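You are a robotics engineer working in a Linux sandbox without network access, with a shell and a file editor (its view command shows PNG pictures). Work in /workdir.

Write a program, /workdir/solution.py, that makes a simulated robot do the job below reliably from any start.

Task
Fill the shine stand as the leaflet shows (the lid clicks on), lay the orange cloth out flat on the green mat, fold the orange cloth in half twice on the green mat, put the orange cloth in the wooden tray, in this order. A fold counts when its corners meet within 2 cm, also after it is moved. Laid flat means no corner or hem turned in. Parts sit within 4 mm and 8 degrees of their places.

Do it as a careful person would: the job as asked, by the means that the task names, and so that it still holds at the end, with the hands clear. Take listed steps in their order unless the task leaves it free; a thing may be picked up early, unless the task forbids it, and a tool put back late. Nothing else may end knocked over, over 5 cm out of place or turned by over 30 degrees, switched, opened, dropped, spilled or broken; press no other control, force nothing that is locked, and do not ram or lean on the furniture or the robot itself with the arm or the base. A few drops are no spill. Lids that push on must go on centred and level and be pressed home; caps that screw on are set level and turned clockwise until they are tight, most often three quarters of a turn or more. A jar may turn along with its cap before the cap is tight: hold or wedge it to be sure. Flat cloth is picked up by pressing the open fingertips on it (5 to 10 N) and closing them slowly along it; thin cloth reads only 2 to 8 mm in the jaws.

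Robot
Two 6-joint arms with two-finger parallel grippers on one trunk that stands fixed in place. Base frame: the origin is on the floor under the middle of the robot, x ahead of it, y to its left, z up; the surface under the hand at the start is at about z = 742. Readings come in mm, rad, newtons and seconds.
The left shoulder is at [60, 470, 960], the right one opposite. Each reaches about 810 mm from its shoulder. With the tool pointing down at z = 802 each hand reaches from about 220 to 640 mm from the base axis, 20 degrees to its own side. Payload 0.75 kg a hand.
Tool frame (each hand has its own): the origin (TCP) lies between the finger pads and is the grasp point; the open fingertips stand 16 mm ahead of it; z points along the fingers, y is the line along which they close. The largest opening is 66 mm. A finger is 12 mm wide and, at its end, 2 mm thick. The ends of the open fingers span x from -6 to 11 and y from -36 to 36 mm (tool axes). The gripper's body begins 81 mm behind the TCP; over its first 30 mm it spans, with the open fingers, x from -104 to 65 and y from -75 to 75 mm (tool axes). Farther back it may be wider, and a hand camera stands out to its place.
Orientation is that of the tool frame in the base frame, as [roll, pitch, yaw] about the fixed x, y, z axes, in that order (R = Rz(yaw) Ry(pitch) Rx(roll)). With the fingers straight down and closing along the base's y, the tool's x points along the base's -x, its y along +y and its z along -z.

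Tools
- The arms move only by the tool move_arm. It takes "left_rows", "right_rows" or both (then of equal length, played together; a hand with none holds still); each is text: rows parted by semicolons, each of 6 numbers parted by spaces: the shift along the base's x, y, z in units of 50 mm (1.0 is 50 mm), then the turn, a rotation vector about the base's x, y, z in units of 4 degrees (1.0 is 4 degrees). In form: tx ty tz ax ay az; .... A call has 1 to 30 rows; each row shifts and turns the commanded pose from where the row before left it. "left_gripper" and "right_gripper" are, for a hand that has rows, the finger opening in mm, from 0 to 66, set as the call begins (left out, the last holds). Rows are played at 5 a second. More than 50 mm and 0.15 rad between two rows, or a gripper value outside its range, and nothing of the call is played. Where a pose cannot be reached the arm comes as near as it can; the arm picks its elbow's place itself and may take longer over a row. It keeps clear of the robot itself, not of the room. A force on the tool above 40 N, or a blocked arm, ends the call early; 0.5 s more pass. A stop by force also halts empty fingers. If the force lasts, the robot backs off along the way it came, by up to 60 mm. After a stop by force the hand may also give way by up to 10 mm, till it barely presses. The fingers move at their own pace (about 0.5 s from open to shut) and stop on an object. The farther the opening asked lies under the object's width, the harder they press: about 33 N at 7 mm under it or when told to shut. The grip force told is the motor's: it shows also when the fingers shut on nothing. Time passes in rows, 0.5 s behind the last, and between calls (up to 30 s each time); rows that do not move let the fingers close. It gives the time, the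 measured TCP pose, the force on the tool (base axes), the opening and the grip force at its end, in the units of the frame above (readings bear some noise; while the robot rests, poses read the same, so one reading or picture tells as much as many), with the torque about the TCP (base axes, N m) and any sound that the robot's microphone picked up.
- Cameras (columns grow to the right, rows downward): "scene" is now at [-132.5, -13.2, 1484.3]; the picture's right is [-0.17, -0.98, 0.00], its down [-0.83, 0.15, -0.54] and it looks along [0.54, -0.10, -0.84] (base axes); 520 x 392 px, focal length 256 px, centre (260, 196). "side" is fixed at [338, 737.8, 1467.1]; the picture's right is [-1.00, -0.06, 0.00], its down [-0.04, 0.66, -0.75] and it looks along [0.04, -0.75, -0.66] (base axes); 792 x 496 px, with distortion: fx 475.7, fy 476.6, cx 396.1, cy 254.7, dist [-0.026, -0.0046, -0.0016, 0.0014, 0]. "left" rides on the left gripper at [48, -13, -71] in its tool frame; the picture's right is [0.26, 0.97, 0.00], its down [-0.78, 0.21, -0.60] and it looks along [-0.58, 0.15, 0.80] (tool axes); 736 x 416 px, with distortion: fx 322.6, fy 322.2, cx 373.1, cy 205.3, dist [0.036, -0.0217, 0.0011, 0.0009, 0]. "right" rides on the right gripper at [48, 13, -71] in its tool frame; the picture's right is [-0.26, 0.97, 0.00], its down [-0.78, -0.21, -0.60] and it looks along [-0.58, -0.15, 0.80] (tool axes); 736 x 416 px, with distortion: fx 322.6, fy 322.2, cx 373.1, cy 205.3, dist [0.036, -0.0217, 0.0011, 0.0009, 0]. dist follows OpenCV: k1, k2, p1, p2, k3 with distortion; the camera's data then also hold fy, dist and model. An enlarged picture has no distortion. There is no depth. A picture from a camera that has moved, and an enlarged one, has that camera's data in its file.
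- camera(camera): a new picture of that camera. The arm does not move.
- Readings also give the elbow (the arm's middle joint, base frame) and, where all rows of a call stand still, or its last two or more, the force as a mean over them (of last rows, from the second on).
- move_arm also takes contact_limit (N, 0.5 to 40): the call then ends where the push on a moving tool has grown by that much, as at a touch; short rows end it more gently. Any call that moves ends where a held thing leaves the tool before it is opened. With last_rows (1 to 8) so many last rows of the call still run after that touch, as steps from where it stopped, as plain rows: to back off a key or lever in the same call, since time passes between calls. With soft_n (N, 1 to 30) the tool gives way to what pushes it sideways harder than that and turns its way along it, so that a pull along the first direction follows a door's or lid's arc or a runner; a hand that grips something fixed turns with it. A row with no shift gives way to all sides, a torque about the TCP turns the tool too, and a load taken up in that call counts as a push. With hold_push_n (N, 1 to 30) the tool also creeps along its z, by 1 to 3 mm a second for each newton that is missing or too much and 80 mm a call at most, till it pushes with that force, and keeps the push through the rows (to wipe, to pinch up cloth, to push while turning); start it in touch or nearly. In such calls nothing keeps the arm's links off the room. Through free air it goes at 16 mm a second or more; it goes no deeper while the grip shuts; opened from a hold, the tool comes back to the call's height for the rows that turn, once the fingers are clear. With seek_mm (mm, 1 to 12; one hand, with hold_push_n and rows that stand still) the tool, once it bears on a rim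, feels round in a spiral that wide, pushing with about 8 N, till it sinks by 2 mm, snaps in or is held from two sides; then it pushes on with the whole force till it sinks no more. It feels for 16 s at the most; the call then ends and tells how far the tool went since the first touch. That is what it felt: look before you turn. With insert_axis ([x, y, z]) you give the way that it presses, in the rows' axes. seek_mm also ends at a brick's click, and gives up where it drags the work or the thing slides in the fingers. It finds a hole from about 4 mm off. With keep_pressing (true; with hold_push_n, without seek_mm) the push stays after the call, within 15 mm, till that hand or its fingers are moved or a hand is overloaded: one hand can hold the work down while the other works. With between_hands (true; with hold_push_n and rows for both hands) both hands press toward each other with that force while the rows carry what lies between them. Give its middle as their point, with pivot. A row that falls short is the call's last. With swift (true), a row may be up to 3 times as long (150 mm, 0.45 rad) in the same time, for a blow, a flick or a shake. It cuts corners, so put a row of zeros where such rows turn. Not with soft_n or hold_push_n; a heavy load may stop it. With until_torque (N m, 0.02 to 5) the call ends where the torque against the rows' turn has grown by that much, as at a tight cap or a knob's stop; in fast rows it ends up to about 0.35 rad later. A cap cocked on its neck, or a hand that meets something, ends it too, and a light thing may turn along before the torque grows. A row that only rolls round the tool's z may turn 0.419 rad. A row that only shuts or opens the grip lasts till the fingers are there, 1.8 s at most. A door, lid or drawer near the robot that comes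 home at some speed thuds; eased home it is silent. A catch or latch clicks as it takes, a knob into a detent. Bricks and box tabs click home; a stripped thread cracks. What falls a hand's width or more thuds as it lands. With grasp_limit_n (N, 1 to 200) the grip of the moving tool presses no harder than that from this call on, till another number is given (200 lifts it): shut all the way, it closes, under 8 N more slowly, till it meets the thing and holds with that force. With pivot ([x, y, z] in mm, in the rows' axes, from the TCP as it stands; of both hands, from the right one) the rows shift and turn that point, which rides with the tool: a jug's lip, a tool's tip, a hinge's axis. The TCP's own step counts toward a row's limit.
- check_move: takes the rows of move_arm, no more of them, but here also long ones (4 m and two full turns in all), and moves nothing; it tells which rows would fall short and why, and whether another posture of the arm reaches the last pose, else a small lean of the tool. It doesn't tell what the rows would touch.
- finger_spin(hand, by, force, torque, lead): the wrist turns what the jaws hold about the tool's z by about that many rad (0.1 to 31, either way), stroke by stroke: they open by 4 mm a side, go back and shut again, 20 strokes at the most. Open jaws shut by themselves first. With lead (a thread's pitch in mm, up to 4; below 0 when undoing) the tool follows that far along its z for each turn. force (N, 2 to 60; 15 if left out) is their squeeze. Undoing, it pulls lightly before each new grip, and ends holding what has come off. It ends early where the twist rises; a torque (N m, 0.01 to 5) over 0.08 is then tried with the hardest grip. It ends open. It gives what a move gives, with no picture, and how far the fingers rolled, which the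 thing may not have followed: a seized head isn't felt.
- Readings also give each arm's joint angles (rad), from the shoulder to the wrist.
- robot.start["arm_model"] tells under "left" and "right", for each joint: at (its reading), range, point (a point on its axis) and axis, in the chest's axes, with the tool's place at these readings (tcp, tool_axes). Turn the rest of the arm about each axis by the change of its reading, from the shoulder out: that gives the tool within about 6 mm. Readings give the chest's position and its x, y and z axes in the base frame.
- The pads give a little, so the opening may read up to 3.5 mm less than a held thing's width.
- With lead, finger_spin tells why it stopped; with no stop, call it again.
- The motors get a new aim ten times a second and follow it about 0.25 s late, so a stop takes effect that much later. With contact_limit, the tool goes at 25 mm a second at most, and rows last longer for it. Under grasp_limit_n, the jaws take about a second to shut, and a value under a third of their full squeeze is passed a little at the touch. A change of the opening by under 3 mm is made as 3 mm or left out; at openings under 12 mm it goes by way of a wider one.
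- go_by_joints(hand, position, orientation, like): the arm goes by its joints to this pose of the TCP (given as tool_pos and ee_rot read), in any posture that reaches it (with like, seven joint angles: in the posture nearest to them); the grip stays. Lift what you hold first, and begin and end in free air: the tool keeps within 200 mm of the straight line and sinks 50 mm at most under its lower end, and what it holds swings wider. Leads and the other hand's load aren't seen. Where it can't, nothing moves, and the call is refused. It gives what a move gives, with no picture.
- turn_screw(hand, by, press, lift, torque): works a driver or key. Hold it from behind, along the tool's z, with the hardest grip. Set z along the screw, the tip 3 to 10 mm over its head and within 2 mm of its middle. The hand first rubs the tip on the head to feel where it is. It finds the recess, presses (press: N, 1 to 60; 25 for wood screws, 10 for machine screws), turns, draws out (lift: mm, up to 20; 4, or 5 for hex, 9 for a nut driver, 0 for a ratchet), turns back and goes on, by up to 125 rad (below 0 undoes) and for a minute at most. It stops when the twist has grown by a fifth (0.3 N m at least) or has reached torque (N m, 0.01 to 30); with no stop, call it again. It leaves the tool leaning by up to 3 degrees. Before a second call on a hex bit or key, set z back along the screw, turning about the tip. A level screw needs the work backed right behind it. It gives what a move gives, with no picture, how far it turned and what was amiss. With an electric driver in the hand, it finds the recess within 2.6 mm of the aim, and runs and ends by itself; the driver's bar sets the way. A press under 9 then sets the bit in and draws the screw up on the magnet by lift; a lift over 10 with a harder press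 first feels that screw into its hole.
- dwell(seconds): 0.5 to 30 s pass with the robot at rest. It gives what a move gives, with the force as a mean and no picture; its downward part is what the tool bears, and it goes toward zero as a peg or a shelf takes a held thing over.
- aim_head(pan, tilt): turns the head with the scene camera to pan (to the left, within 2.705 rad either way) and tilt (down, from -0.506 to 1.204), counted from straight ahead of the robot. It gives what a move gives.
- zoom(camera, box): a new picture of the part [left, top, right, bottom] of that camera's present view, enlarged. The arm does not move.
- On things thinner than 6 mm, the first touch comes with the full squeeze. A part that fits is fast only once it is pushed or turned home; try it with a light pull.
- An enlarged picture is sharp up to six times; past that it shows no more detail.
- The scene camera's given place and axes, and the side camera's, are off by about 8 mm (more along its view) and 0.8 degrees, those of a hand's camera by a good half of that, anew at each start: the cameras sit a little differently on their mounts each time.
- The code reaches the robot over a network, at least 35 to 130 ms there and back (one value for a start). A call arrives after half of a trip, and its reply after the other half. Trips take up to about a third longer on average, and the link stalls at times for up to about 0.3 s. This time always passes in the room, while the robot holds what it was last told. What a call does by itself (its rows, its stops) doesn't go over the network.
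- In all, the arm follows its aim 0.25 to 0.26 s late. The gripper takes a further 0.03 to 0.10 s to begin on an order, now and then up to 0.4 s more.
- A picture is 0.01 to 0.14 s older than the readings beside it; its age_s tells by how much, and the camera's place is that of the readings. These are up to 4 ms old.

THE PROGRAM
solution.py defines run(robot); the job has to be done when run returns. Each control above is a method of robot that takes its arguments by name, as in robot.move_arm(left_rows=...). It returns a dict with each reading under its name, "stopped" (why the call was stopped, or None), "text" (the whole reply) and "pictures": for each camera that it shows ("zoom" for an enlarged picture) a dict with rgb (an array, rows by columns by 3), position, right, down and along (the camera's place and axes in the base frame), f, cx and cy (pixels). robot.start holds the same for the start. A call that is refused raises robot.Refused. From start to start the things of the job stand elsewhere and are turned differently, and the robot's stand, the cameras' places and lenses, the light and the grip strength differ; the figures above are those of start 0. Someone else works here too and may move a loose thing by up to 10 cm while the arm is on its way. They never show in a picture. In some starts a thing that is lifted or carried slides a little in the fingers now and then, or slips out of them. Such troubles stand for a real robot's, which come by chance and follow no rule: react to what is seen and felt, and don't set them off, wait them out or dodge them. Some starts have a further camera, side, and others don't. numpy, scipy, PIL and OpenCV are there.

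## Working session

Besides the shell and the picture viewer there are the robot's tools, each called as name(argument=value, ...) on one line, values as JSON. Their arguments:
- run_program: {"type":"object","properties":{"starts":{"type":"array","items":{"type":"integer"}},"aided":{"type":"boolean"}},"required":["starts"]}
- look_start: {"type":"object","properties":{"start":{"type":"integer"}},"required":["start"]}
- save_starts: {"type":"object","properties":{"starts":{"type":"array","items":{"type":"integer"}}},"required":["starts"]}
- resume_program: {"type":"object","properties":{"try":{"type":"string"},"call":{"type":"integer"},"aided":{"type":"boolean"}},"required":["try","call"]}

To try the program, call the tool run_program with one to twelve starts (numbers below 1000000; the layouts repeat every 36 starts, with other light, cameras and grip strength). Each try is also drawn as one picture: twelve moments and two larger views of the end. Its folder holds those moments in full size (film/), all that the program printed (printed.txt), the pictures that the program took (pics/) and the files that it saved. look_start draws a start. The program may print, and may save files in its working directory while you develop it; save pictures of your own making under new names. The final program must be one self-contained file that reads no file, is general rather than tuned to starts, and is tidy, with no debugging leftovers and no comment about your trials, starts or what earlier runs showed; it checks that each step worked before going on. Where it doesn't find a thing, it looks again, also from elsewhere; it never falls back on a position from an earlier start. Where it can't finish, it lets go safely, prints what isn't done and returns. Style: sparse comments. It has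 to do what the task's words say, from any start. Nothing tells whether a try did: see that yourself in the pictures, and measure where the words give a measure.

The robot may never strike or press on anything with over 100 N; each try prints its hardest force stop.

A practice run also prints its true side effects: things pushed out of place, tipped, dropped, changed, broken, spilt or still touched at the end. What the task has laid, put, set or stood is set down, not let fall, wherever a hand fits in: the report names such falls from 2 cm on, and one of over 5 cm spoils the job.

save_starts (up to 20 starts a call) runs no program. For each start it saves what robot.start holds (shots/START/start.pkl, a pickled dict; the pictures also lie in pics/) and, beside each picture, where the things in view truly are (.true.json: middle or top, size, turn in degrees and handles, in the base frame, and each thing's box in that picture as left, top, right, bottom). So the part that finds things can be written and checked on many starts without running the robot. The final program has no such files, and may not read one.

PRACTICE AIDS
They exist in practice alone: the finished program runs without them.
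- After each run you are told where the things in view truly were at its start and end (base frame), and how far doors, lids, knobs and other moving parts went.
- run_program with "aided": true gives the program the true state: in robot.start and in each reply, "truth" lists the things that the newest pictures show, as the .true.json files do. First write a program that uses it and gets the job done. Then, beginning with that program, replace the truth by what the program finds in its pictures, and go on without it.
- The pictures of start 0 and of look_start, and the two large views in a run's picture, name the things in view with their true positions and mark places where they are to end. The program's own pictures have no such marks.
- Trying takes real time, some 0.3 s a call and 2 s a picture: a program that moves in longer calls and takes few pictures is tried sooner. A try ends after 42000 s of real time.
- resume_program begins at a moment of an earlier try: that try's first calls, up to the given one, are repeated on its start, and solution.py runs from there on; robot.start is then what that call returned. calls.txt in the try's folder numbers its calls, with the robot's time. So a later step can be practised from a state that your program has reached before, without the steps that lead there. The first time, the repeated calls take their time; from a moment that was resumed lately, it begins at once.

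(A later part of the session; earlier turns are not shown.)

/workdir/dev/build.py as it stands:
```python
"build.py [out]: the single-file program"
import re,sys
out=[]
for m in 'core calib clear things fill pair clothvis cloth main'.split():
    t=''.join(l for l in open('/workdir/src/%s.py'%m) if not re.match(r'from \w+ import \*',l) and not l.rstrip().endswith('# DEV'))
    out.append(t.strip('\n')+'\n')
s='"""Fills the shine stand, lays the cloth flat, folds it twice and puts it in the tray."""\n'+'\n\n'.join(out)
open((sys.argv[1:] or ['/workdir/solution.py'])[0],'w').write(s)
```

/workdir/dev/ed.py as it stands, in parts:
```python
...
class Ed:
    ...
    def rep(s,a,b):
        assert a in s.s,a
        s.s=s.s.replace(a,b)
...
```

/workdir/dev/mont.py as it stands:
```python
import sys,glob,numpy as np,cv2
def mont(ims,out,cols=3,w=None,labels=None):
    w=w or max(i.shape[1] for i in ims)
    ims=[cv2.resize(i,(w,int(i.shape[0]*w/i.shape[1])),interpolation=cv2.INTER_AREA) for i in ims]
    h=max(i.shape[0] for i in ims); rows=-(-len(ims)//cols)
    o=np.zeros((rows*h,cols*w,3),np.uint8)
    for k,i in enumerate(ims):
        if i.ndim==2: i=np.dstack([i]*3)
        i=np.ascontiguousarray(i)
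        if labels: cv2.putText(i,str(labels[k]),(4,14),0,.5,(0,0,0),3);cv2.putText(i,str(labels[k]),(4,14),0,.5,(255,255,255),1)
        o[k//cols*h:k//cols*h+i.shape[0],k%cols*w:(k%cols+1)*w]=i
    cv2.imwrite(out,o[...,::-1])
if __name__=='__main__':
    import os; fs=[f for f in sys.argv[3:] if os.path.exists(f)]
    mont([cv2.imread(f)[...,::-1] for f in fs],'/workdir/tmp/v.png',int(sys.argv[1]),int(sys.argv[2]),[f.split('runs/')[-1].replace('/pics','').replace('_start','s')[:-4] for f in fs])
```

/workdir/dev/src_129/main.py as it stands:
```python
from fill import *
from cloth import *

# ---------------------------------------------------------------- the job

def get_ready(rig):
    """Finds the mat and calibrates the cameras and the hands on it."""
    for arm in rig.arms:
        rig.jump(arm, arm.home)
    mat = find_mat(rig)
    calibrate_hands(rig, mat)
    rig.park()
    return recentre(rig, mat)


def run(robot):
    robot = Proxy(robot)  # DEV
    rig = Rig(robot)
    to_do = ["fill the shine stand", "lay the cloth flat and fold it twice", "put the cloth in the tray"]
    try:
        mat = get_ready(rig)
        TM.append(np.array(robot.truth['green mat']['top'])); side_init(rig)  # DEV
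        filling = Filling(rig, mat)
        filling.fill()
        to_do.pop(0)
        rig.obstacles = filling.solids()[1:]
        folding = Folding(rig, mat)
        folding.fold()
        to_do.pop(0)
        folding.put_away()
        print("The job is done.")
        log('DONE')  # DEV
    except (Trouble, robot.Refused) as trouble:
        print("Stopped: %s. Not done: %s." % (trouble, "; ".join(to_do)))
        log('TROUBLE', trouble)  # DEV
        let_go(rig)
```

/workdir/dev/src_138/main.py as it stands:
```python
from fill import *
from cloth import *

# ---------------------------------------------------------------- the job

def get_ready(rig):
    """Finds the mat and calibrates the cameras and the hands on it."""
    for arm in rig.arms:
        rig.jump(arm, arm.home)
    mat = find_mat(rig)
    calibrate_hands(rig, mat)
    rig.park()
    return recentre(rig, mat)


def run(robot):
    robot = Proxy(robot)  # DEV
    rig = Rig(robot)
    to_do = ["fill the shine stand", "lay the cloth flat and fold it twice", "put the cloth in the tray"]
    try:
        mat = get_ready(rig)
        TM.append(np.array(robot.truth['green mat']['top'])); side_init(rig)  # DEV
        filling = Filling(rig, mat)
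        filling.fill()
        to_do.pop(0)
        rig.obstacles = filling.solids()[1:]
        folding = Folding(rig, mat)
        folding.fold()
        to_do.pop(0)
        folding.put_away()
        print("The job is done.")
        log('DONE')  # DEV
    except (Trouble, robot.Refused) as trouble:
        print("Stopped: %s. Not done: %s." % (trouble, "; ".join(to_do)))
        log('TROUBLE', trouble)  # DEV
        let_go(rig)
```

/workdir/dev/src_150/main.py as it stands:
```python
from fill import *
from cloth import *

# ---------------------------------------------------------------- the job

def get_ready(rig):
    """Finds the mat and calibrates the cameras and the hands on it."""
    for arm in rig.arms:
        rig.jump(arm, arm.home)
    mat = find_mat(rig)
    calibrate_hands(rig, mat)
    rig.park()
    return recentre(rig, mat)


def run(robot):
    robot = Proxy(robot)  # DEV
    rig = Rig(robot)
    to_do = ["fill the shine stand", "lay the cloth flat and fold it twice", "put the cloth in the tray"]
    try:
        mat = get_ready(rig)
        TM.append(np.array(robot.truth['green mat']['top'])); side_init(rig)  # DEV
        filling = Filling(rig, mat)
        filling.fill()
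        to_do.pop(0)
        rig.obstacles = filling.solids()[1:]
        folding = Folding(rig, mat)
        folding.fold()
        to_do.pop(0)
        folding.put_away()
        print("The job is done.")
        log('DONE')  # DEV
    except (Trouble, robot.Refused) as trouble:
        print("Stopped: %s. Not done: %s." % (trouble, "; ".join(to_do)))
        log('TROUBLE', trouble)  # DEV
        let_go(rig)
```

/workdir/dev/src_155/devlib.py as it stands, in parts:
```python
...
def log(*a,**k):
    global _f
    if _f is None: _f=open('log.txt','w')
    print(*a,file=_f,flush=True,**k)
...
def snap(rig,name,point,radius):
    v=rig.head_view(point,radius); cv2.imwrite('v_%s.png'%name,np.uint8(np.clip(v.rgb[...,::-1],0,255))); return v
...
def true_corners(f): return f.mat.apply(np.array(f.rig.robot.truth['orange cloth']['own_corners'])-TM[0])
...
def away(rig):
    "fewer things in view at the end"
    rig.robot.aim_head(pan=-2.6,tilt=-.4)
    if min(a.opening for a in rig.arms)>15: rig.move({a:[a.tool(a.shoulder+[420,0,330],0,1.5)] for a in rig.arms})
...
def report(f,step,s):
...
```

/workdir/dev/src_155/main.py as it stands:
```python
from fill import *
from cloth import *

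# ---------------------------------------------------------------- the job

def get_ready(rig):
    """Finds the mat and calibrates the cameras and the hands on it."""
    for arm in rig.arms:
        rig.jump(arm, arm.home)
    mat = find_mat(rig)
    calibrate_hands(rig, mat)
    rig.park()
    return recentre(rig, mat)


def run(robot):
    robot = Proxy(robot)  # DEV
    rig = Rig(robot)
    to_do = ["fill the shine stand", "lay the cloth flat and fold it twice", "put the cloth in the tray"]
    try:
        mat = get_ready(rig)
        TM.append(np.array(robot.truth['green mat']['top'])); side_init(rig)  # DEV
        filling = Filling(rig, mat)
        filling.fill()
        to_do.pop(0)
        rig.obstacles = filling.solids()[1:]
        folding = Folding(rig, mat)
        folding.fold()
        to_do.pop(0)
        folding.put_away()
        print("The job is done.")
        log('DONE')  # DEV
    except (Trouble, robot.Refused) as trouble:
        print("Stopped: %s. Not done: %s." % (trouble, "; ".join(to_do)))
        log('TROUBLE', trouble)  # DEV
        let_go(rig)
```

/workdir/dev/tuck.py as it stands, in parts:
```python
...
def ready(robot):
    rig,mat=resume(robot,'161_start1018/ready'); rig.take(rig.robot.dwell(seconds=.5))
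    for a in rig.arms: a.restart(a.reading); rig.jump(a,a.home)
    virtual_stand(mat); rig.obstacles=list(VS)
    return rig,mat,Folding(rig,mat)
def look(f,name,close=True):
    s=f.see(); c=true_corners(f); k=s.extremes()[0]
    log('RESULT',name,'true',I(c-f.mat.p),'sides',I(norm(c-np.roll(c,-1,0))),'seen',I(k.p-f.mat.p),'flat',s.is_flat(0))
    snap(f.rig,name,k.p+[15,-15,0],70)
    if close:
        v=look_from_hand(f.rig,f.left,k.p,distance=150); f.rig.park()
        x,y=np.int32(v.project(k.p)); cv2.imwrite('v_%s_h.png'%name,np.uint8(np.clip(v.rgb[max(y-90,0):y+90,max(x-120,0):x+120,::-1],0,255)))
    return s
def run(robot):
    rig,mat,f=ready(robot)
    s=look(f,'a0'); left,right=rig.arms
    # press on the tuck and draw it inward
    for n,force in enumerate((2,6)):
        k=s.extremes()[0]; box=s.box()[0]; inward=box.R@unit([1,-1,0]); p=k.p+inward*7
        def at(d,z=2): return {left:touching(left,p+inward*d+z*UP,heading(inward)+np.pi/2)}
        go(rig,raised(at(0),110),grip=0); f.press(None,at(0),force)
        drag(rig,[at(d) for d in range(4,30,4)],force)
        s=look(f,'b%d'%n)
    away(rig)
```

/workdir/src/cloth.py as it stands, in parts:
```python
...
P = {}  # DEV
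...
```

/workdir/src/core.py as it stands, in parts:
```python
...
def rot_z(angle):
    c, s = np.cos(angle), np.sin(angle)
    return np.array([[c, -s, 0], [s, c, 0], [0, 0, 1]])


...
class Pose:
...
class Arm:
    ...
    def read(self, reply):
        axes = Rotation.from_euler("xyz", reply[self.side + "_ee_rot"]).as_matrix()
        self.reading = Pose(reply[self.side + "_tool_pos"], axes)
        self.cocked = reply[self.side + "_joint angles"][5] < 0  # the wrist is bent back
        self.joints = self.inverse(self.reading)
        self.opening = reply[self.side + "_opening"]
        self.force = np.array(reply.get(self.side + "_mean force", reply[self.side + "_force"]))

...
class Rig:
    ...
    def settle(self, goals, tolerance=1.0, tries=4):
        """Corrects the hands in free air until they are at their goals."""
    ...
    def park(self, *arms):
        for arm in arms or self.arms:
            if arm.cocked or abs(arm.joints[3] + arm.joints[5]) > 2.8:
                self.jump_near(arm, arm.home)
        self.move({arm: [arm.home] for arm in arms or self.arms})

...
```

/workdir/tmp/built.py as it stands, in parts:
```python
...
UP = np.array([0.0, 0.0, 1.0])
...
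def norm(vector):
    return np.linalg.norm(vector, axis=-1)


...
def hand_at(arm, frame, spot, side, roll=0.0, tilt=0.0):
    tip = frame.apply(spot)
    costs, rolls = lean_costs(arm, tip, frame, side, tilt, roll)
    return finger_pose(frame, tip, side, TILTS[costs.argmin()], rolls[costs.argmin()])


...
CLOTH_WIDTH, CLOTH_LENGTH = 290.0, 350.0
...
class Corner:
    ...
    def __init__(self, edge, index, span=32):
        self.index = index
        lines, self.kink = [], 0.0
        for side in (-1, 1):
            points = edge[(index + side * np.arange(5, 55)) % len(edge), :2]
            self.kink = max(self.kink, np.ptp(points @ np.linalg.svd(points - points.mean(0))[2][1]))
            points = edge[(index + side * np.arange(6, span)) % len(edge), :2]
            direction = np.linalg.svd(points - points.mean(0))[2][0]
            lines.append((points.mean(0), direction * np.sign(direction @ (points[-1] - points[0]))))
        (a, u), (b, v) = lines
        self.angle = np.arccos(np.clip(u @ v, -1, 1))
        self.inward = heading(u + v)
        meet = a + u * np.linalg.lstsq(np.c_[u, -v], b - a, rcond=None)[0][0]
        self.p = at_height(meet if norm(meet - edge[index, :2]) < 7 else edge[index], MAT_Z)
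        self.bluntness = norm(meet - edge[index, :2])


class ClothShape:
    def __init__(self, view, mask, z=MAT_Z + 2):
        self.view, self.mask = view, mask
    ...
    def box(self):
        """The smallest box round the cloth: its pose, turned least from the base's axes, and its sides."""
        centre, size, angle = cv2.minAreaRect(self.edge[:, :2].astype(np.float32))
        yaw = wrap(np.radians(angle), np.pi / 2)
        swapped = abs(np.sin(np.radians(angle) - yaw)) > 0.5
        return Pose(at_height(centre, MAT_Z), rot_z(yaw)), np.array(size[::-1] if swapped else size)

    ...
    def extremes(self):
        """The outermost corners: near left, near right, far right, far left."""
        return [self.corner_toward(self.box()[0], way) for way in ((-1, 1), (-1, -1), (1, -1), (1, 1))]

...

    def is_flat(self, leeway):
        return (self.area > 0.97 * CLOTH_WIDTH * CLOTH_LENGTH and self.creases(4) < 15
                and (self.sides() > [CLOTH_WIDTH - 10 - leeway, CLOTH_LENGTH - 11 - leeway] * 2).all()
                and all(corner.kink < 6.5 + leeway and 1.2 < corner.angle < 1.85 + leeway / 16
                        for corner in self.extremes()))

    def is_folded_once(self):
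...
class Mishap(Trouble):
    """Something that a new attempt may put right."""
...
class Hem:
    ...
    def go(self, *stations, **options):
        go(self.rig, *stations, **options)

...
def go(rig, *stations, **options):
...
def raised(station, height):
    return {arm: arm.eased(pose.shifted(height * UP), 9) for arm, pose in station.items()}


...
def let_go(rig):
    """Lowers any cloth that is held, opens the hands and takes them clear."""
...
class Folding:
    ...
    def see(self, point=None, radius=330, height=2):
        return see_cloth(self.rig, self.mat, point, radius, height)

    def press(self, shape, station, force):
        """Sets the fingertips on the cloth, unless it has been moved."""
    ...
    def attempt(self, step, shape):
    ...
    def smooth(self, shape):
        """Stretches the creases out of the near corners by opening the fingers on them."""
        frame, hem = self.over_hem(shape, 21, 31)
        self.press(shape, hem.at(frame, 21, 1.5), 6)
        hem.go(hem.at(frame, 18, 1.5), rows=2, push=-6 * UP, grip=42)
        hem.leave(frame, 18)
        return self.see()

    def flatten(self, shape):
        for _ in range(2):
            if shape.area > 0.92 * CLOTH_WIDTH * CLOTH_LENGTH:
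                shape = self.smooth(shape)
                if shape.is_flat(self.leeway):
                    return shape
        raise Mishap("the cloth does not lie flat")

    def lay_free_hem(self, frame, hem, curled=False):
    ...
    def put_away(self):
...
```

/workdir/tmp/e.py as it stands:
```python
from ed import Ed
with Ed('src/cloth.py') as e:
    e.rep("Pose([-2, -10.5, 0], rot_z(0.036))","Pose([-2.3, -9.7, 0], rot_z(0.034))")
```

View /workdir/tmp/v.png

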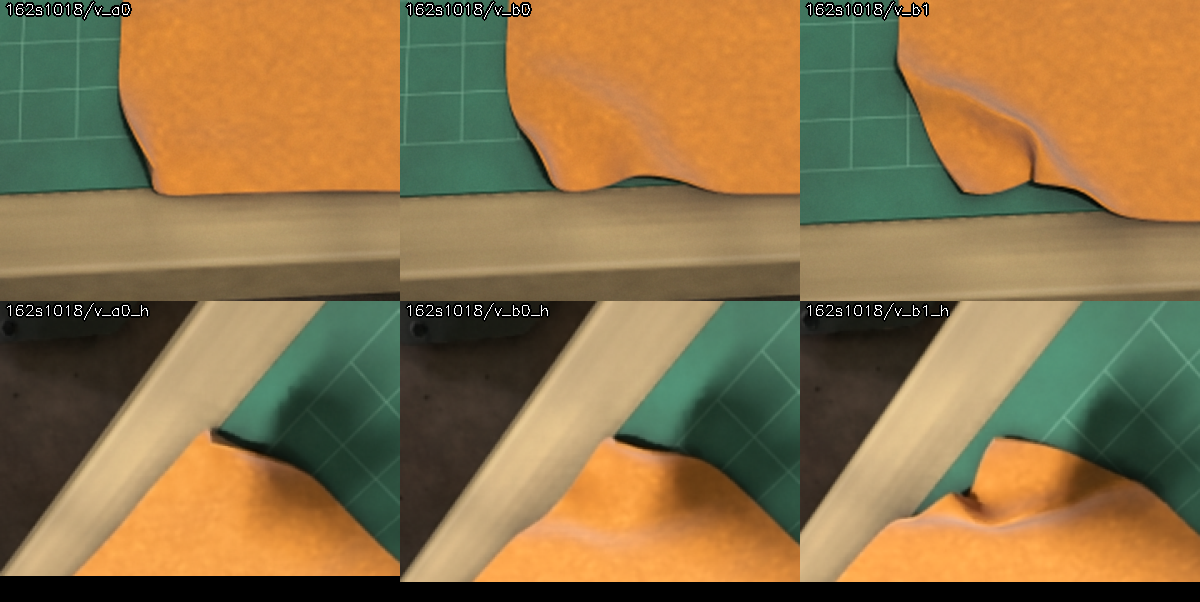

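```bash
cd /workdir; python3 - <<'EOF'
s=open('dev/tuck.py').read()
s=s[:s.index("def run(robot):")]+'''def run(robot):
    rig,mat,f=ready(robot)
    s=f.see(); left,right=rig.arms
    for n in range(3):
        k=s.extremes()[0]; box=s.box()[0]; frame=Pose(k.p,box.R@rot_z(-np.pi/4))
        def at(x,z=1.5): return {left:hand_at(left,frame,[x,0,z],1)}
        go(rig,raised(at(32),110),grip=22); f.press(s,at(32),6)
        go(rig,at(22),rows=3,rest=1,push=-6*UP,grip=42); st(rig,'open',left); snap(rig,'p%d'%n,k.p,90)
        go(rig,raised(at(22),20),raised(at(22),120),step=20); rig.park()
        s=look(f,'c%d'%n)
    away(rig)
'''
open('dev/tuck2.py','w').write(s)
EOF
cp dev/tuck2.py solution.py; python3 -c "import solution"
```

```text
(no output)
```

resume_program(try="156_start1018", call=195, aided=true)

```text
start 1018: the program ran to its end; ended at 344 s after 53 calls; force stops 0; side effects: none; picture: runs/163_start1018/film.png
truly, at the start (base frame, mm): small wax tin middle [313.0, 166.0, 754.0], turned 143.0 degrees; white lotion bottle middle [367.0, 383.0, 775.0], turned 167.0 degrees; red shine brush middle [405.0, 229.0, 755.0], turned -80.0 degrees; dauber middle [405.0, 330.0, 797.0], turned -90.0 degrees; blue tin lid middle [320.0, 289.0, 745.0], turned -137.0 degrees; orange cloth middle [512.0, -77.0, 753.0], its own corners [[587.0, 33.0, 743.0], [668.0, -104.0, 743.0], [482.0, -224.0, 743.0], [328.0, -10.0, 745.0]], 52% lying open; green mat top [495.0, -100.0, 742.0], turned -90.0 degrees; wooden tray top [465.0, -450.0, 745.0], turned -90.0 degrees; steel shank middle [355.0, 450.0, 762.0], turned 0.0 degrees; cork filler middle [460.0, 450.0, 762.0], turned 0.0 degrees; pale heel lift middle [355.0, 541.0, 763.0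], turned -90.0 degrees; dark heel lift middle [460.0, 541.0, 763.0], turned -90.0 degrees
truly, at the end (base frame, mm): small wax tin middle [495.0, 276.0, 762.0], turned 159.0 degrees; white lotion bottle middle [496.0, 181.0, 783.0], turned 167.0 degrees; red shine brush middle [555.0, 251.0, 763.0], turned -90.0 degrees; dauber middle [554.0, 160.0, 801.0], turned -92.0 degrees; blue tin lid middle [495.0, 276.0, 774.0], turned -152.0 degrees; orange cloth middle [433.0, -80.0, 743.0], its own corners [[608.0, 81.0, 744.0], [618.0, -209.0, 743.0], [264.0, -233.0, 741.0], [256.0, 60.0, 755.0]], 100% lying open; green mat top [495.0, -100.0, 742.0], turned -90.0 degrees; wooden tray top [465.0, -450.0, 745.0], turned -90.0 degrees
```

```bash
cd /workdir; R=runs/163_start1018; grep -E "RESULT|is_flat|open" $R/log.txt; python3 dev/mont.py 3 360 $R/v_c0.png $R/v_c1.png $R/v_c2.png $R/v_c0_h.png $R/v_c1_h.png $R/v_c2_h.png
```

```text
open 12 l 3.7 1.0 1.3 F4 -6 1 o42.0
is_flat [286,353,287,358] [5,2,2,1] [116,91,95,79] 0 1.016
RESULT c0 true [[122,174,2],[129,-114,1],[-224,-139,-1],[-233,149,16]] sides [288,354,288,356] seen [-235,146,0] flat False
open 28 l 2.0 -1.8 1.1 F3 -6 0 o42.2
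is_flat [284,353,289,356] [5,2,1,2] [107,96,93,82] 0 1.015
RESULT c1 true [[114,180,2],[122,-110,1],[-232,-131,-1],[-240,156,14]] sides [290,355,288,355] seen [-242,153,0] flat False
open 43 l 3.9 -1.4 0.9 F3 -5 1 o42.4
is_flat [292,354,289,350] [4,2,1,2] [99,97,93,82] 0 1.014
RESULT c2 true [[114,180,2],[122,-110,1],[-232,-131,-1],[-238,162,13]] sides [290,355,293,353] seen [-237,161,0] flat True
```

View /workdir/tmp/v.png

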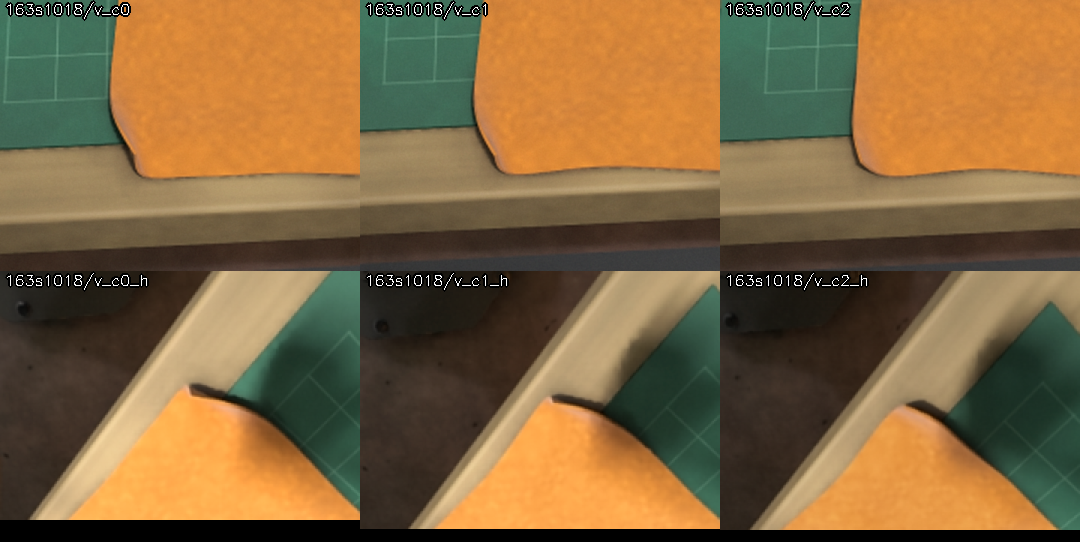

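```bash
cd /workdir; python3 - <<'EOF'
s=open('dev/tuck.py').read()
s=s[:s.index("def run(robot):")]+'''def run(robot):
    rig,mat,f=ready(robot)
    s=f.see(); left,right=rig.arms
    for n in range(2):
        k=s.extremes()[0]; box=s.box()[0]; frame=Pose(k.p,box.R@rot_z(-np.pi/4))
        def at(x,z=1.5,y=0): return {left:hand_at(left,frame,[x,y,z],1)}
        go(rig,raised(at(32),110),at(32,16),grip=0); rig.settle(at(32,12),1.5,3)
        for x in ((12,5,-2) if n==0 else (9,9,3)):
            go(rig,at(x+6,6),at(x,5),step=5,free=False)
            go(rig,at(x),rows=2,rest=2,push=-10*UP); st(rig,'pressed',left)
            go(rig,at(x,6),rows=2,free=False)
        go(rig,raised(at(0),20),raised(at(0),120),step=20); rig.park()
        s=look(f,'c%d'%n)
    away(rig)
'''
open('dev/tuck3.py','w').write(s)
EOF
cp dev/tuck3.py solution.py; python3 -c "import solution"
```

```text
(no output)
```

resume_program(try="156_start1018", call=195, aided=true)

```text
start 1018: the program ran to its end; ended at 340 s after 46 calls; force stops 0; side effects: none; picture: runs/164_start1018/film.png
truly, at the start (base frame, mm): small wax tin middle [313.0, 166.0, 754.0], turned 143.0 degrees; white lotion bottle middle [367.0, 383.0, 775.0], turned 167.0 degrees; red shine brush middle [405.0, 229.0, 755.0], turned -80.0 degrees; dauber middle [405.0, 330.0, 797.0], turned -90.0 degrees; blue tin lid middle [320.0, 289.0, 745.0], turned -137.0 degrees; orange cloth middle [512.0, -77.0, 753.0], its own corners [[587.0, 33.0, 743.0], [668.0, -104.0, 743.0], [482.0, -224.0, 743.0], [328.0, -10.0, 745.0]], 52% lying open; green mat top [495.0, -100.0, 742.0], turned -90.0 degrees; wooden tray top [465.0, -450.0, 745.0], turned -90.0 degrees; steel shank middle [355.0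, 450.0, 762.0], turned 0.0 degrees; cork filler middle [460.0, 450.0, 762.0], turned 0.0 degrees; pale heel lift middle [355.0, 541.0, 763.0], turned -90.0 degrees; dark heel lift middle [460.0, 541.0, 763.0], turned -90.0 degrees
truly, at the end (base frame, mm): small wax tin middle [495.0, 276.0, 762.0], turned 159.0 degrees; white lotion bottle middle [496.0, 181.0, 783.0], turned 167.0 degrees; red shine brush middle [555.0, 251.0, 763.0], turned -90.0 degrees; dauber middle [554.0, 160.0, 801.0], turned -92.0 degrees; blue tin lid middle [495.0, 276.0, 774.0], turned -152.0 degrees; orange cloth middle [446.0, -90.0, 743.0], its own corners [[620.0, 73.0, 744.0], [632.0, -215.0, 743.0], [282.0, -248.0, 743.0], [265.0, 44.0, 757.0]], 100% lying open; green mat top [495.0, -100.0, 742.0], turned -90.0 degrees; wooden tray top [465.0, -450.0, 745.0], turned -90.0 degrees
```

```bash
cd /workdir; R=runs/164_start1018; grep -E "RESULT|is_flat|pressed" $R/log.txt; cp dev/solution_155.py solution.py
```

```text
pressed 10 l 2.8 2.3 1.2 F3 -2 14 o0.0
pressed 13 l 0.6 1.8 1.0 F-1 5 16 o0.0
pressed 16 l 1.8 0.9 0.9 F1 -2 12 o0.0
is_flat [293,354,287,354] [6,2,2,2] [102,91,95,84] 0 1.015
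RESULT c0 true [[128,171,2],[143,-117,1],[-211,-152,1],[-225,140,15]] sides [289,356,293,355] seen [-226,139,0] flat True
pressed 30 l 0.4 2.0 1.0 F1 1 12 o0.0
pressed 33 l -1.1 2.3 1.3 F1 -2 13 o0.0
pressed 36 l -0.7 3.1 0.5 F-1 4 12 o0.0
is_flat [290,351,287,358] [7,2,2,1] [110,91,93,80] 0 1.015
RESULT c1 true [[126,172,2],[136,-116,1],[-214,-147,1],[-229,145,15]] sides [288,352,293,356] seen [-231,141,0] flat False
```

```bash
cd /workdir; python3 - <<'EOF'
s=open('dev/tuck.py').read()
s=s[:s.index("def run(robot):")]+'''def run(robot):
    rig,mat,f=ready(robot)
    s=f.see(); left,right=rig.arms
    for n in range(2):
        k=s.extremes()[0]; box=s.box()[0]; frame=Pose(k.p,box.R@rot_z(-np.pi/4))
        def at(x,z=1.5,y=0): return {left:hand_at(left,frame,[x,y,z],1)}
        go(rig,raised(at(40),110),at(40,16),grip=30); rig.settle(at(40,12),1.5,3)
        go(rig,at(36,5),at(11,4),step=5,free=False)
        go(rig,at(11),rows=2,push=-7*UP)
        go(rig,at(11),rows=2,push=-7*UP,grip=0,grasp_limit_n=200); st(rig,'shut',left); snap(rig,'p%d'%n,k.p,90)
        go(rig,at(11),rows=2,push=-7*UP,grip=36)
        go(rig,raised(at(11),20),raised(at(11),120),step=20); rig.park()
        s=look(f,'c%d'%n)
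    away(rig)
'''
open('dev/tuck4.py','w').write(s)
EOF
cp dev/tuck4.py solution.py; python3 -c "import solution"
```

```text
(no output)
```

resume_program(try="156_start1018", call=195, aided=true)

```text
start 1018: the program ran to its end; ended at 335 s after 38 calls; force stops 0; side effects: none; picture: runs/165_start1018/film.png
truly, at the start (base frame, mm): small wax tin middle [313.0, 166.0, 754.0], turned 143.0 degrees; white lotion bottle middle [367.0, 383.0, 775.0], turned 167.0 degrees; red shine brush middle [405.0, 229.0, 755.0], turned -80.0 degrees; dauber middle [405.0, 330.0, 797.0], turned -90.0 degrees; blue tin lid middle [320.0, 289.0, 745.0], turned -137.0 degrees; orange cloth middle [512.0, -77.0, 753.0], its own corners [[587.0, 33.0, 743.0], [668.0, -104.0, 743.0], [482.0, -224.0, 743.0], [328.0, -10.0, 745.0]], 52% lying open; green mat top [495.0, -100.0, 742.0], turned -90.0 degrees; wooden tray top [465.0, -450.0, 745.0], turned -90.0 degrees; steel shank middle [355.0, 450.0, 762.0], turned 0.0 degrees; cork filler middle [460.0, 450.0, 762.0], turned 0.0 degrees; pale heel lift middle [355.0, 541.0, 763.0], turned -90.0 degrees; dark heel lift middle [460.0, 541.0, 763.0], turned -90.0 degrees
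truly, at the end (base frame, mm): small wax tin middle [495.0, 276.0, 762.0], turned 159.0 degrees; white lotion bottle middle [496.0, 181.0, 783.0], turned 167.0 degrees; red shine brush middle [555.0, 251.0, 763.0], turned -90.0 degrees; dauber middle [554.0, 160.0, 801.0], turned -92.0 degrees; blue tin lid middle [495.0, 276.0, 774.0], turned -152.0 degrees; orange cloth middle [432.0, -80.0, 743.0], its own corners [[605.0, 84.0, 744.0], [618.0, -206.0, 743.0], [266.0, -236.0, 741.0], [260.0, 54.0, 752.0]], 100% lying open; green mat top [495.0, -100.0, 742.0], turned -90.0 degrees; wooden tray top [465.0, -450.0, 745.0], turned -90.0 degrees
```

```bash
cd /workdir; R=runs/165_start1018; grep -E "RESULT|is_flat|shut" $R/log.txt; python3 dev/mont.py 3 360 $R/v_p0.png $R/v_c0.png $R/v_c0_h.png $R/v_p1.png $R/v_c1.png $R/v_c1_h.png
```

```text
shut 11 l 2.6 1.8 1.2 F1 -1 12 o2.9
is_flat [295,353,289,352] [5,2,2,1] [92,93,92,78] 0 1.014
RESULT c0 true [[120,177,2],[132,-112,1],[-221,-143,1],[-229,149,3]] sides [289,355,292,350] seen [-231,150,0] flat True
shut 27 l 2.4 1.4 0.9 F1 2 13 o1.7
is_flat [291,353,289,346] [4,2,1,1] [103,96,94,79] 0 1.011
RESULT c1 true [[111,183,2],[122,-107,1],[-230,-135,-1],[-234,156,10]] sides [290,353,290,346] seen [-234,157,0] flat True
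```

View /workdir/tmp/v.png

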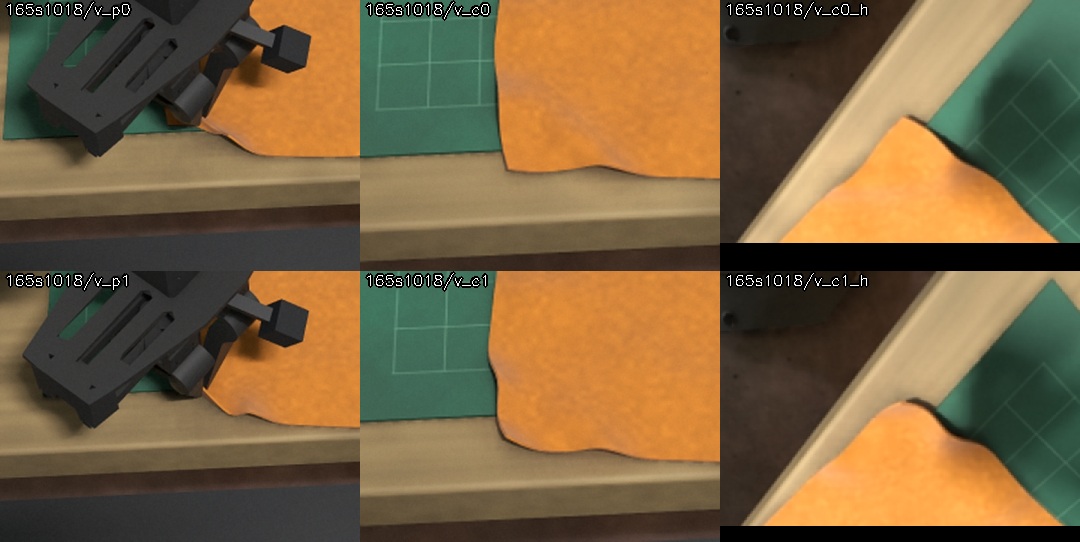

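```bash
cd /workdir; PYTHONPATH=dev python3 - <<'EOF'
from ed import Ed
with Ed('src/clothvis.py') as e:
    e.rep('''        self.bluntness = norm(meet - edge[index, :2])
''','''        self.bluntness = norm(meet - edge[index, :2])

    def is_square(self, leeway=0.0):
        return self.kink < 6.5 + leeway and 1.2 < self.angle < 1.85 + leeway / 16
''')
    e.rep("def is_flat(self, leeway):","def is_flat(self, leeway=0.0):")
    e.rep('''                and all(corner.kink < 6.5 + leeway and 1.2 < corner.angle < 1.85 + leeway / 16
                        for corner in self.extremes()))
''','''                and all(corner.is_square(leeway) for corner in self.extremes()))
''')
with Ed('src/cloth.py') as e:
    e.rep('''    def flatten(self, shape):
        for _ in range(2):
            if shape.area > 0.92 * CLOTH_WIDTH * CLOTH_LENGTH:
                shape = self.smooth(shape)
                if shape.is_flat(self.leeway):
                    return shape
        raise Mishap("the cloth does not lie flat")
''','''    def uncurl(self, shape):
        """Sweeps a near corner that stands up outward, and bends its crease back by a pinch across it."""
        rig = self.rig
        for arm, corner, side in zip(rig.arms, shape.extremes(), (1, -1)):
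            if not corner.is_square() or P.get('uncurl') == side:  # DEV
                pass  # DEV
            if corner.is_square():
                continue
            frame = Pose(corner.p, shape.box()[0].R @ rot_z(-side * np.pi / 4))
            inside, outside = ({arm: hand_at(arm, frame, [x, 0, 1.5], side)} for x in (38, 11))
            go(rig, raised(inside, 110), raised(inside, 15), grip=30)
            rig.settle(raised(inside, 11), 1.5, 3)
            go(rig, raised(inside, 3.5), raised(outside, 2.5), step=5, free=False)
            for opening in (None, 0, 36):
                go(rig, outside, rows=2, push=-7 * UP, grip=opening)
            go(rig, raised(outside, 20), raised(outside, 120), step=20)
            rig.park()
            log('RESULT uncurl', arm.side)  # DEV
            return self.see()
        return shape

    def flatten(self, shape):
        for step in (self.smooth, self.smooth, self.uncurl, self.uncurl):
            if shape.area > 0.92 * CLOTH_WIDTH * CLOTH_LENGTH:
                shape = step(shape)
                if shape.is_flat():
                    return shape
        if not shape.is_flat(self.leeway):
            raise Mishap("the cloth does not lie flat")
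        print("Going on, though a corner of the cloth does not lie quite flat.")
        return shape
''')
    e.rep('''            if not corner.is_square() or P.get('uncurl') == side:  # DEV
                pass  # DEV
''','''            if P.get('uncurl'): corner.kink = 99 * (P['uncurl'] == side); corner.angle = 1.57  # DEV
''')
EOF
python3 - <<'EOF'
s=open('/workdir/dev/tuck.py').read()
s=s[:s.index("def run(robot):")]+'''def run(robot):
    rig,mat,f=ready(robot)
    try:
        s=f.see()
        for step in (f.flatten,f.fold_once,f.turn,f.fold_again,f.pat):
            s=f.attempt(step,s); report(f,step.__name__,s)
        f.put_away(); log('DONE')
    except Trouble as e: log('TROUBLE',e); let_go(rig)
    away(rig)
'''
open('/workdir/dev/tuck5.py','w').write(s)
EOF
python3 dev/build.py tmp/built.py && python3 dev/lint.py tmp/built.py; cp dev/tuck5.py solution.py; python3 -c "import solution; print('ok')"
```

```text
undefined set() lines 2409
ok
```

resume_program(try="156_start1018", call=173, aided=true)

```text
start 1018: the program ran to its end; ended at 516 s after 183 calls; force stops 0; side effects: none; picture: runs/166_start1018/film.png
truly, at the start (base frame, mm): small wax tin middle [313.0, 166.0, 754.0], turned 143.0 degrees; white lotion bottle middle [367.0, 383.0, 775.0], turned 167.0 degrees; red shine brush middle [405.0, 229.0, 755.0], turned -80.0 degrees; dauber middle [405.0, 330.0, 797.0], turned -90.0 degrees; blue tin lid middle [320.0, 289.0, 745.0], turned -137.0 degrees; orange cloth middle [512.0, -77.0, 753.0], its own corners [[587.0, 33.0, 743.0], [668.0, -104.0, 743.0], [482.0, -224.0, 743.0], [328.0, -10.0, 745.0]], 52% lying open; green mat top [495.0, -100.0, 742.0], turned -90.0 degrees; wooden tray top [465.0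, -450.0, 745.0], turned -90.0 degrees; steel shank middle [355.0, 450.0, 762.0], turned 0.0 degrees; cork filler middle [460.0, 450.0, 762.0], turned 0.0 degrees; pale heel lift middle [355.0, 541.0, 763.0], turned -90.0 degrees; dark heel lift middle [460.0, 541.0, 763.0], turned -90.0 degrees
truly, at the end (base frame, mm): small wax tin middle [495.0, 276.0, 762.0], turned 159.0 degrees; white lotion bottle middle [496.0, 181.0, 783.0], turned 167.0 degrees; red shine brush middle [555.0, 251.0, 763.0], turned -90.0 degrees; dauber middle [554.0, 160.0, 801.0], turned -92.0 degrees; blue tin lid middle [495.0, 276.0, 774.0], turned -152.0 degrees; orange cloth middle [464.0, -443.0, 750.0], its own corners [[559.0, -375.0, 754.0], [551.0, -379.0, 746.0], [555.0, -380.0, 747.0], [542.0, -381.0, 750.0]], 25% lying open; green mat top [495.0, -100.0, 742.0], turned -90.0 degrees; wooden tray top [465.0, -450.0, 745.0], turned -90.0 degrees; steel shank middle [355.0, 450.0, 762.0], turned 0.0 degrees; cork filler middle [460.0, 450.0, 762.0], turned 0.0 degrees; dark heel lift middle [460.0, 541.0, 763.0], turned -90.0 degrees; wooden tray middle [465.0, -450.0, 753.0], turned -90.0 degrees; steel toe plate middle [566.0, 538.0, 761.0], turned -90.0 degrees
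[ WARN:0@346.280] global loadsave.cpp:1063 imwrite_ Unsupported depth image for selected encoder is fallbacked to CV_8U.
```

```bash
cd /workdir; R=runs/166_start1018; grep -E "RESULT|is_flat|SAY|TEXT|DONE" $R/log.txt | cut -c1-150; python3 - <<'EOF'
s=open('/workdir/dev/tuck.py').read()
s=s[:s.index("def run(robot):")]+'''def run(robot):
    rig,mat,f=ready(robot)
    try:
        s=f.see(); P['uncurl']=-1; s=f.uncurl(s); P['uncurl']=0; log('RESULT right',I(true_corners(f)-mat.p),s.is_flat())
        for step in (f.flatten,f.fold_once,f.turn,f.fold_again,f.pat):
            s=f.attempt(step,s); report(f,step.__name__,s)
    except Trouble as e: log('TROUBLE',e); let_go(rig)
    away(rig)
'''
open('/workdir/dev/tuck6.py','w').write(s)
EOF
cp dev/tuck6.py solution.py; python3 -c "import solution; print('ok')"
```

```text
is_flat [281,351,287,356] [5,2,2,2] [118,94,94,82] 0 1.01
is_flat [283,349,286,354] [4,2,2,2] [115,96,94,83] 0 1.008
RESULT uncurl left
is_flat [294,351,288,349] [5,2,1,2] [90,98,94,82] 0 1.011
RESULT flat 1.0 [289,355,291,349]
is_flat [294,351,288,349] [5,2,1,2] [90,98,94,82] 0 1.011
RESULT f1 xy 17 3d 25 [[7, -15, 19], [-1, -6, 1]]
TEXT sing 108 right q4 0.17 span 365 [('fold_again', 459), ('attempt', 170)]
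RESULT f2 xy 20 3d 24 [[2,-1,22],[-7,0,1],[-3,-5,1],[-11,13,7]]
RESULT pat xy 18 3d 19
RESULT face xy 18 3d 19
RESULT stow xy 18 3d 18 [[64,-275,12],[56,-279,4],[60,-280,5],[47,-281,8]]
DONE
ok
```

resume_program(try="156_start1018", call=195, aided=true)

```text
start 1018: the program ran to its end; ended at 352 s after 50 calls; force stops 0; side effects: none; picture: runs/167_start1018/film.png
truly, at the start (base frame, mm): small wax tin middle [313.0, 166.0, 754.0], turned 143.0 degrees; white lotion bottle middle [367.0, 383.0, 775.0], turned 167.0 degrees; red shine brush middle [405.0, 229.0, 755.0], turned -80.0 degrees; dauber middle [405.0, 330.0, 797.0], turned -90.0 degrees; blue tin lid middle [320.0, 289.0, 745.0], turned -137.0 degrees; orange cloth middle [512.0, -77.0, 753.0], its own corners [[587.0, 33.0, 743.0], [668.0, -104.0, 743.0], [482.0, -224.0, 743.0], [328.0, -10.0, 745.0]], 52% lying open; green mat top [495.0, -100.0, 742.0], turned -90.0 degrees; wooden tray top [465.0, -450.0, 745.0], turned -90.0 degrees; steel shank middle [355.0, 450.0, 762.0], turned 0.0 degrees; cork filler middle [460.0, 450.0, 762.0], turned 0.0 degrees; pale heel lift middle [355.0, 541.0, 763.0], turned -90.0 degrees; dark heel lift middle [460.0, 541.0, 763.0], turned -90.0 degrees
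truly, at the end (base frame, mm): small wax tin middle [495.0, 276.0, 762.0], turned 159.0 degrees; white lotion bottle middle [496.0, 181.0, 783.0], turned 167.0 degrees; red shine brush middle [555.0, 251.0, 763.0], turned -90.0 degrees; dauber middle [554.0, 160.0, 801.0], turned -92.0 degrees; blue tin lid middle [495.0, 276.0, 774.0], turned -152.0 degrees; orange cloth middle [430.0, -101.0, 743.0], its own corners [[603.0, 63.0, 744.0], [617.0, -225.0, 743.0], [266.0, -256.0, 741.0], [251.0, 35.0, 752.0]], 100% lying open; green mat top [495.0, -100.0, 742.0], turned -90.0 degrees; wooden tray top [465.0, -450.0, 745.0], turned -90.0 degrees
```

```bash
cd /workdir; R=runs/167_start1018; grep -E "RESULT|is_flat|SAY|TEXT|DONE|TROUBLE" $R/log.txt | cut -c1-150
```

```text
RESULT uncurl right
is_flat [277,346,289,352] [4,2,2,2] [115,92,94,83] 0 1.004
RESULT right [[114,159,2],[127,-130,1],[-219,-160,1],[-236,120,15]] False
is_flat [279,345,289,351] [4,2,2,2] [111,90,94,84] 0 1.001
is_flat [279,346,289,350] [3,1,2,2] [115,94,94,84] 0 1.002
TEXT 45 left hand out of reach, approached as far as the arm can: row 1 (row 1: the arm can't take that pose from this posture; short by 0.0 mm and 0.
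TROUBLE a move was cut short
```

```bash
cd /workdir; R=runs/167_start1018; grep -A1 "TEXT 45" $R/log.txt; sed -n '232,246p' $R/calls.txt | tr '\n' ' '; grep -n "MAT_HALF =" src/*.py; grep -rh "can't take that pose" runs/1[0-5]*/log.txt | cut -c1-220 | head
```

```text
TEXT 45 left hand out of reach, approached as far as the arm can: row 1 (row 1: the arm can't take that pose from this posture; short by 0.0 mm and 0.052 rad)
TROUBLE a move was cut short
232 321.5 s zoom 233 325.3 s move_arm 234 326.3 s move_arm 235 327.3 s move_arm 236 328.3 s move_arm 237 330.5 s move_arm 238 331.4 s move_arm 239 337.2 s move_arm 240 339.4 s move_arm 241 340.2 s go_by_joints 242 342.8 s move_arm 243 346.0 s move_arm 244 348.8 s aim_head 245 351.8 s move_arm 
```

```bash
cd /workdir && ls && ls dev | head -100 && ls src && wc -l src/* && cat dev/build.py
```

```text
cache
dev
log.txt
pics
runs
shots
solution.py
src
start0
tmp
__pycache__
a1.py
a2.py
a3.py
a4.py
a5.py
a6.py
a7.py
a8.py
a9.py
ab.py
ab2.py
ab3.py
ab4.py
ab5.py
ab6.py
ab7.py
ac1.py
ad1.py
ad2.py
ad3.py
ad4.py
build.py
carve.py
chk.py
cloth_064.py
cloth_066.py
cloth_069.py
cloth_070.py
cloth_071.py
cloth_072.py
cloth_073.py
cloth_074.py
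cloth_076.py
cloth_077.py
cloth_078.py
cloth_079.py
cloth_085.py
cloth_101.py
cloth_d2.py
cloth_flip.py
cloth_m2.py
cloth_pre_tidy.py
clothvis_076.py
colors.py
core_076.py
data.py
daub.py
dauber_fit.py
dry.py
ed.py
edge3d.py
f1b.py
f1c.py
f1check.py
fill019.py
fill024.py
fill_101.py
flatfeat.py
full.py
full_cloth.py
gain.py
gain2.py
grid.py
judge097.py
kin.py
lib0.py
light.py
lint.py
logs.sh
loss.py
mont.py
offcal.py
oldexp
pair_old.py
pat.py
rake.py
reach1.py
reach2.py
rep.py
res_151.py
res_157.py
res_159.py
res_stow.py
show.sh
solution_075.py
solution_098.py
solution_106.py
solution_113.py
solution_119.py
solution_123.py
solution_129.py
solution_138.py
solution_155.py
src_098
src_106
src_113
src_119
src_123
src_129
__pycache__
calib.py
clear.py
cloth.py
clothvis.py
core.py
devlib.py
fill.py
main.py
pair.py
things.py
      0 src/__pycache__
    233 src/calib.py
     67 src/clear.py
    609 src/cloth.py
    207 src/clothvis.py
    544 src/core.py
    148 src/devlib.py
    549 src/fill.py
     36 src/main.py
     44 src/pair.py
    216 src/things.py
   2653 totalwc: src/__pycache__: Is a directory
```

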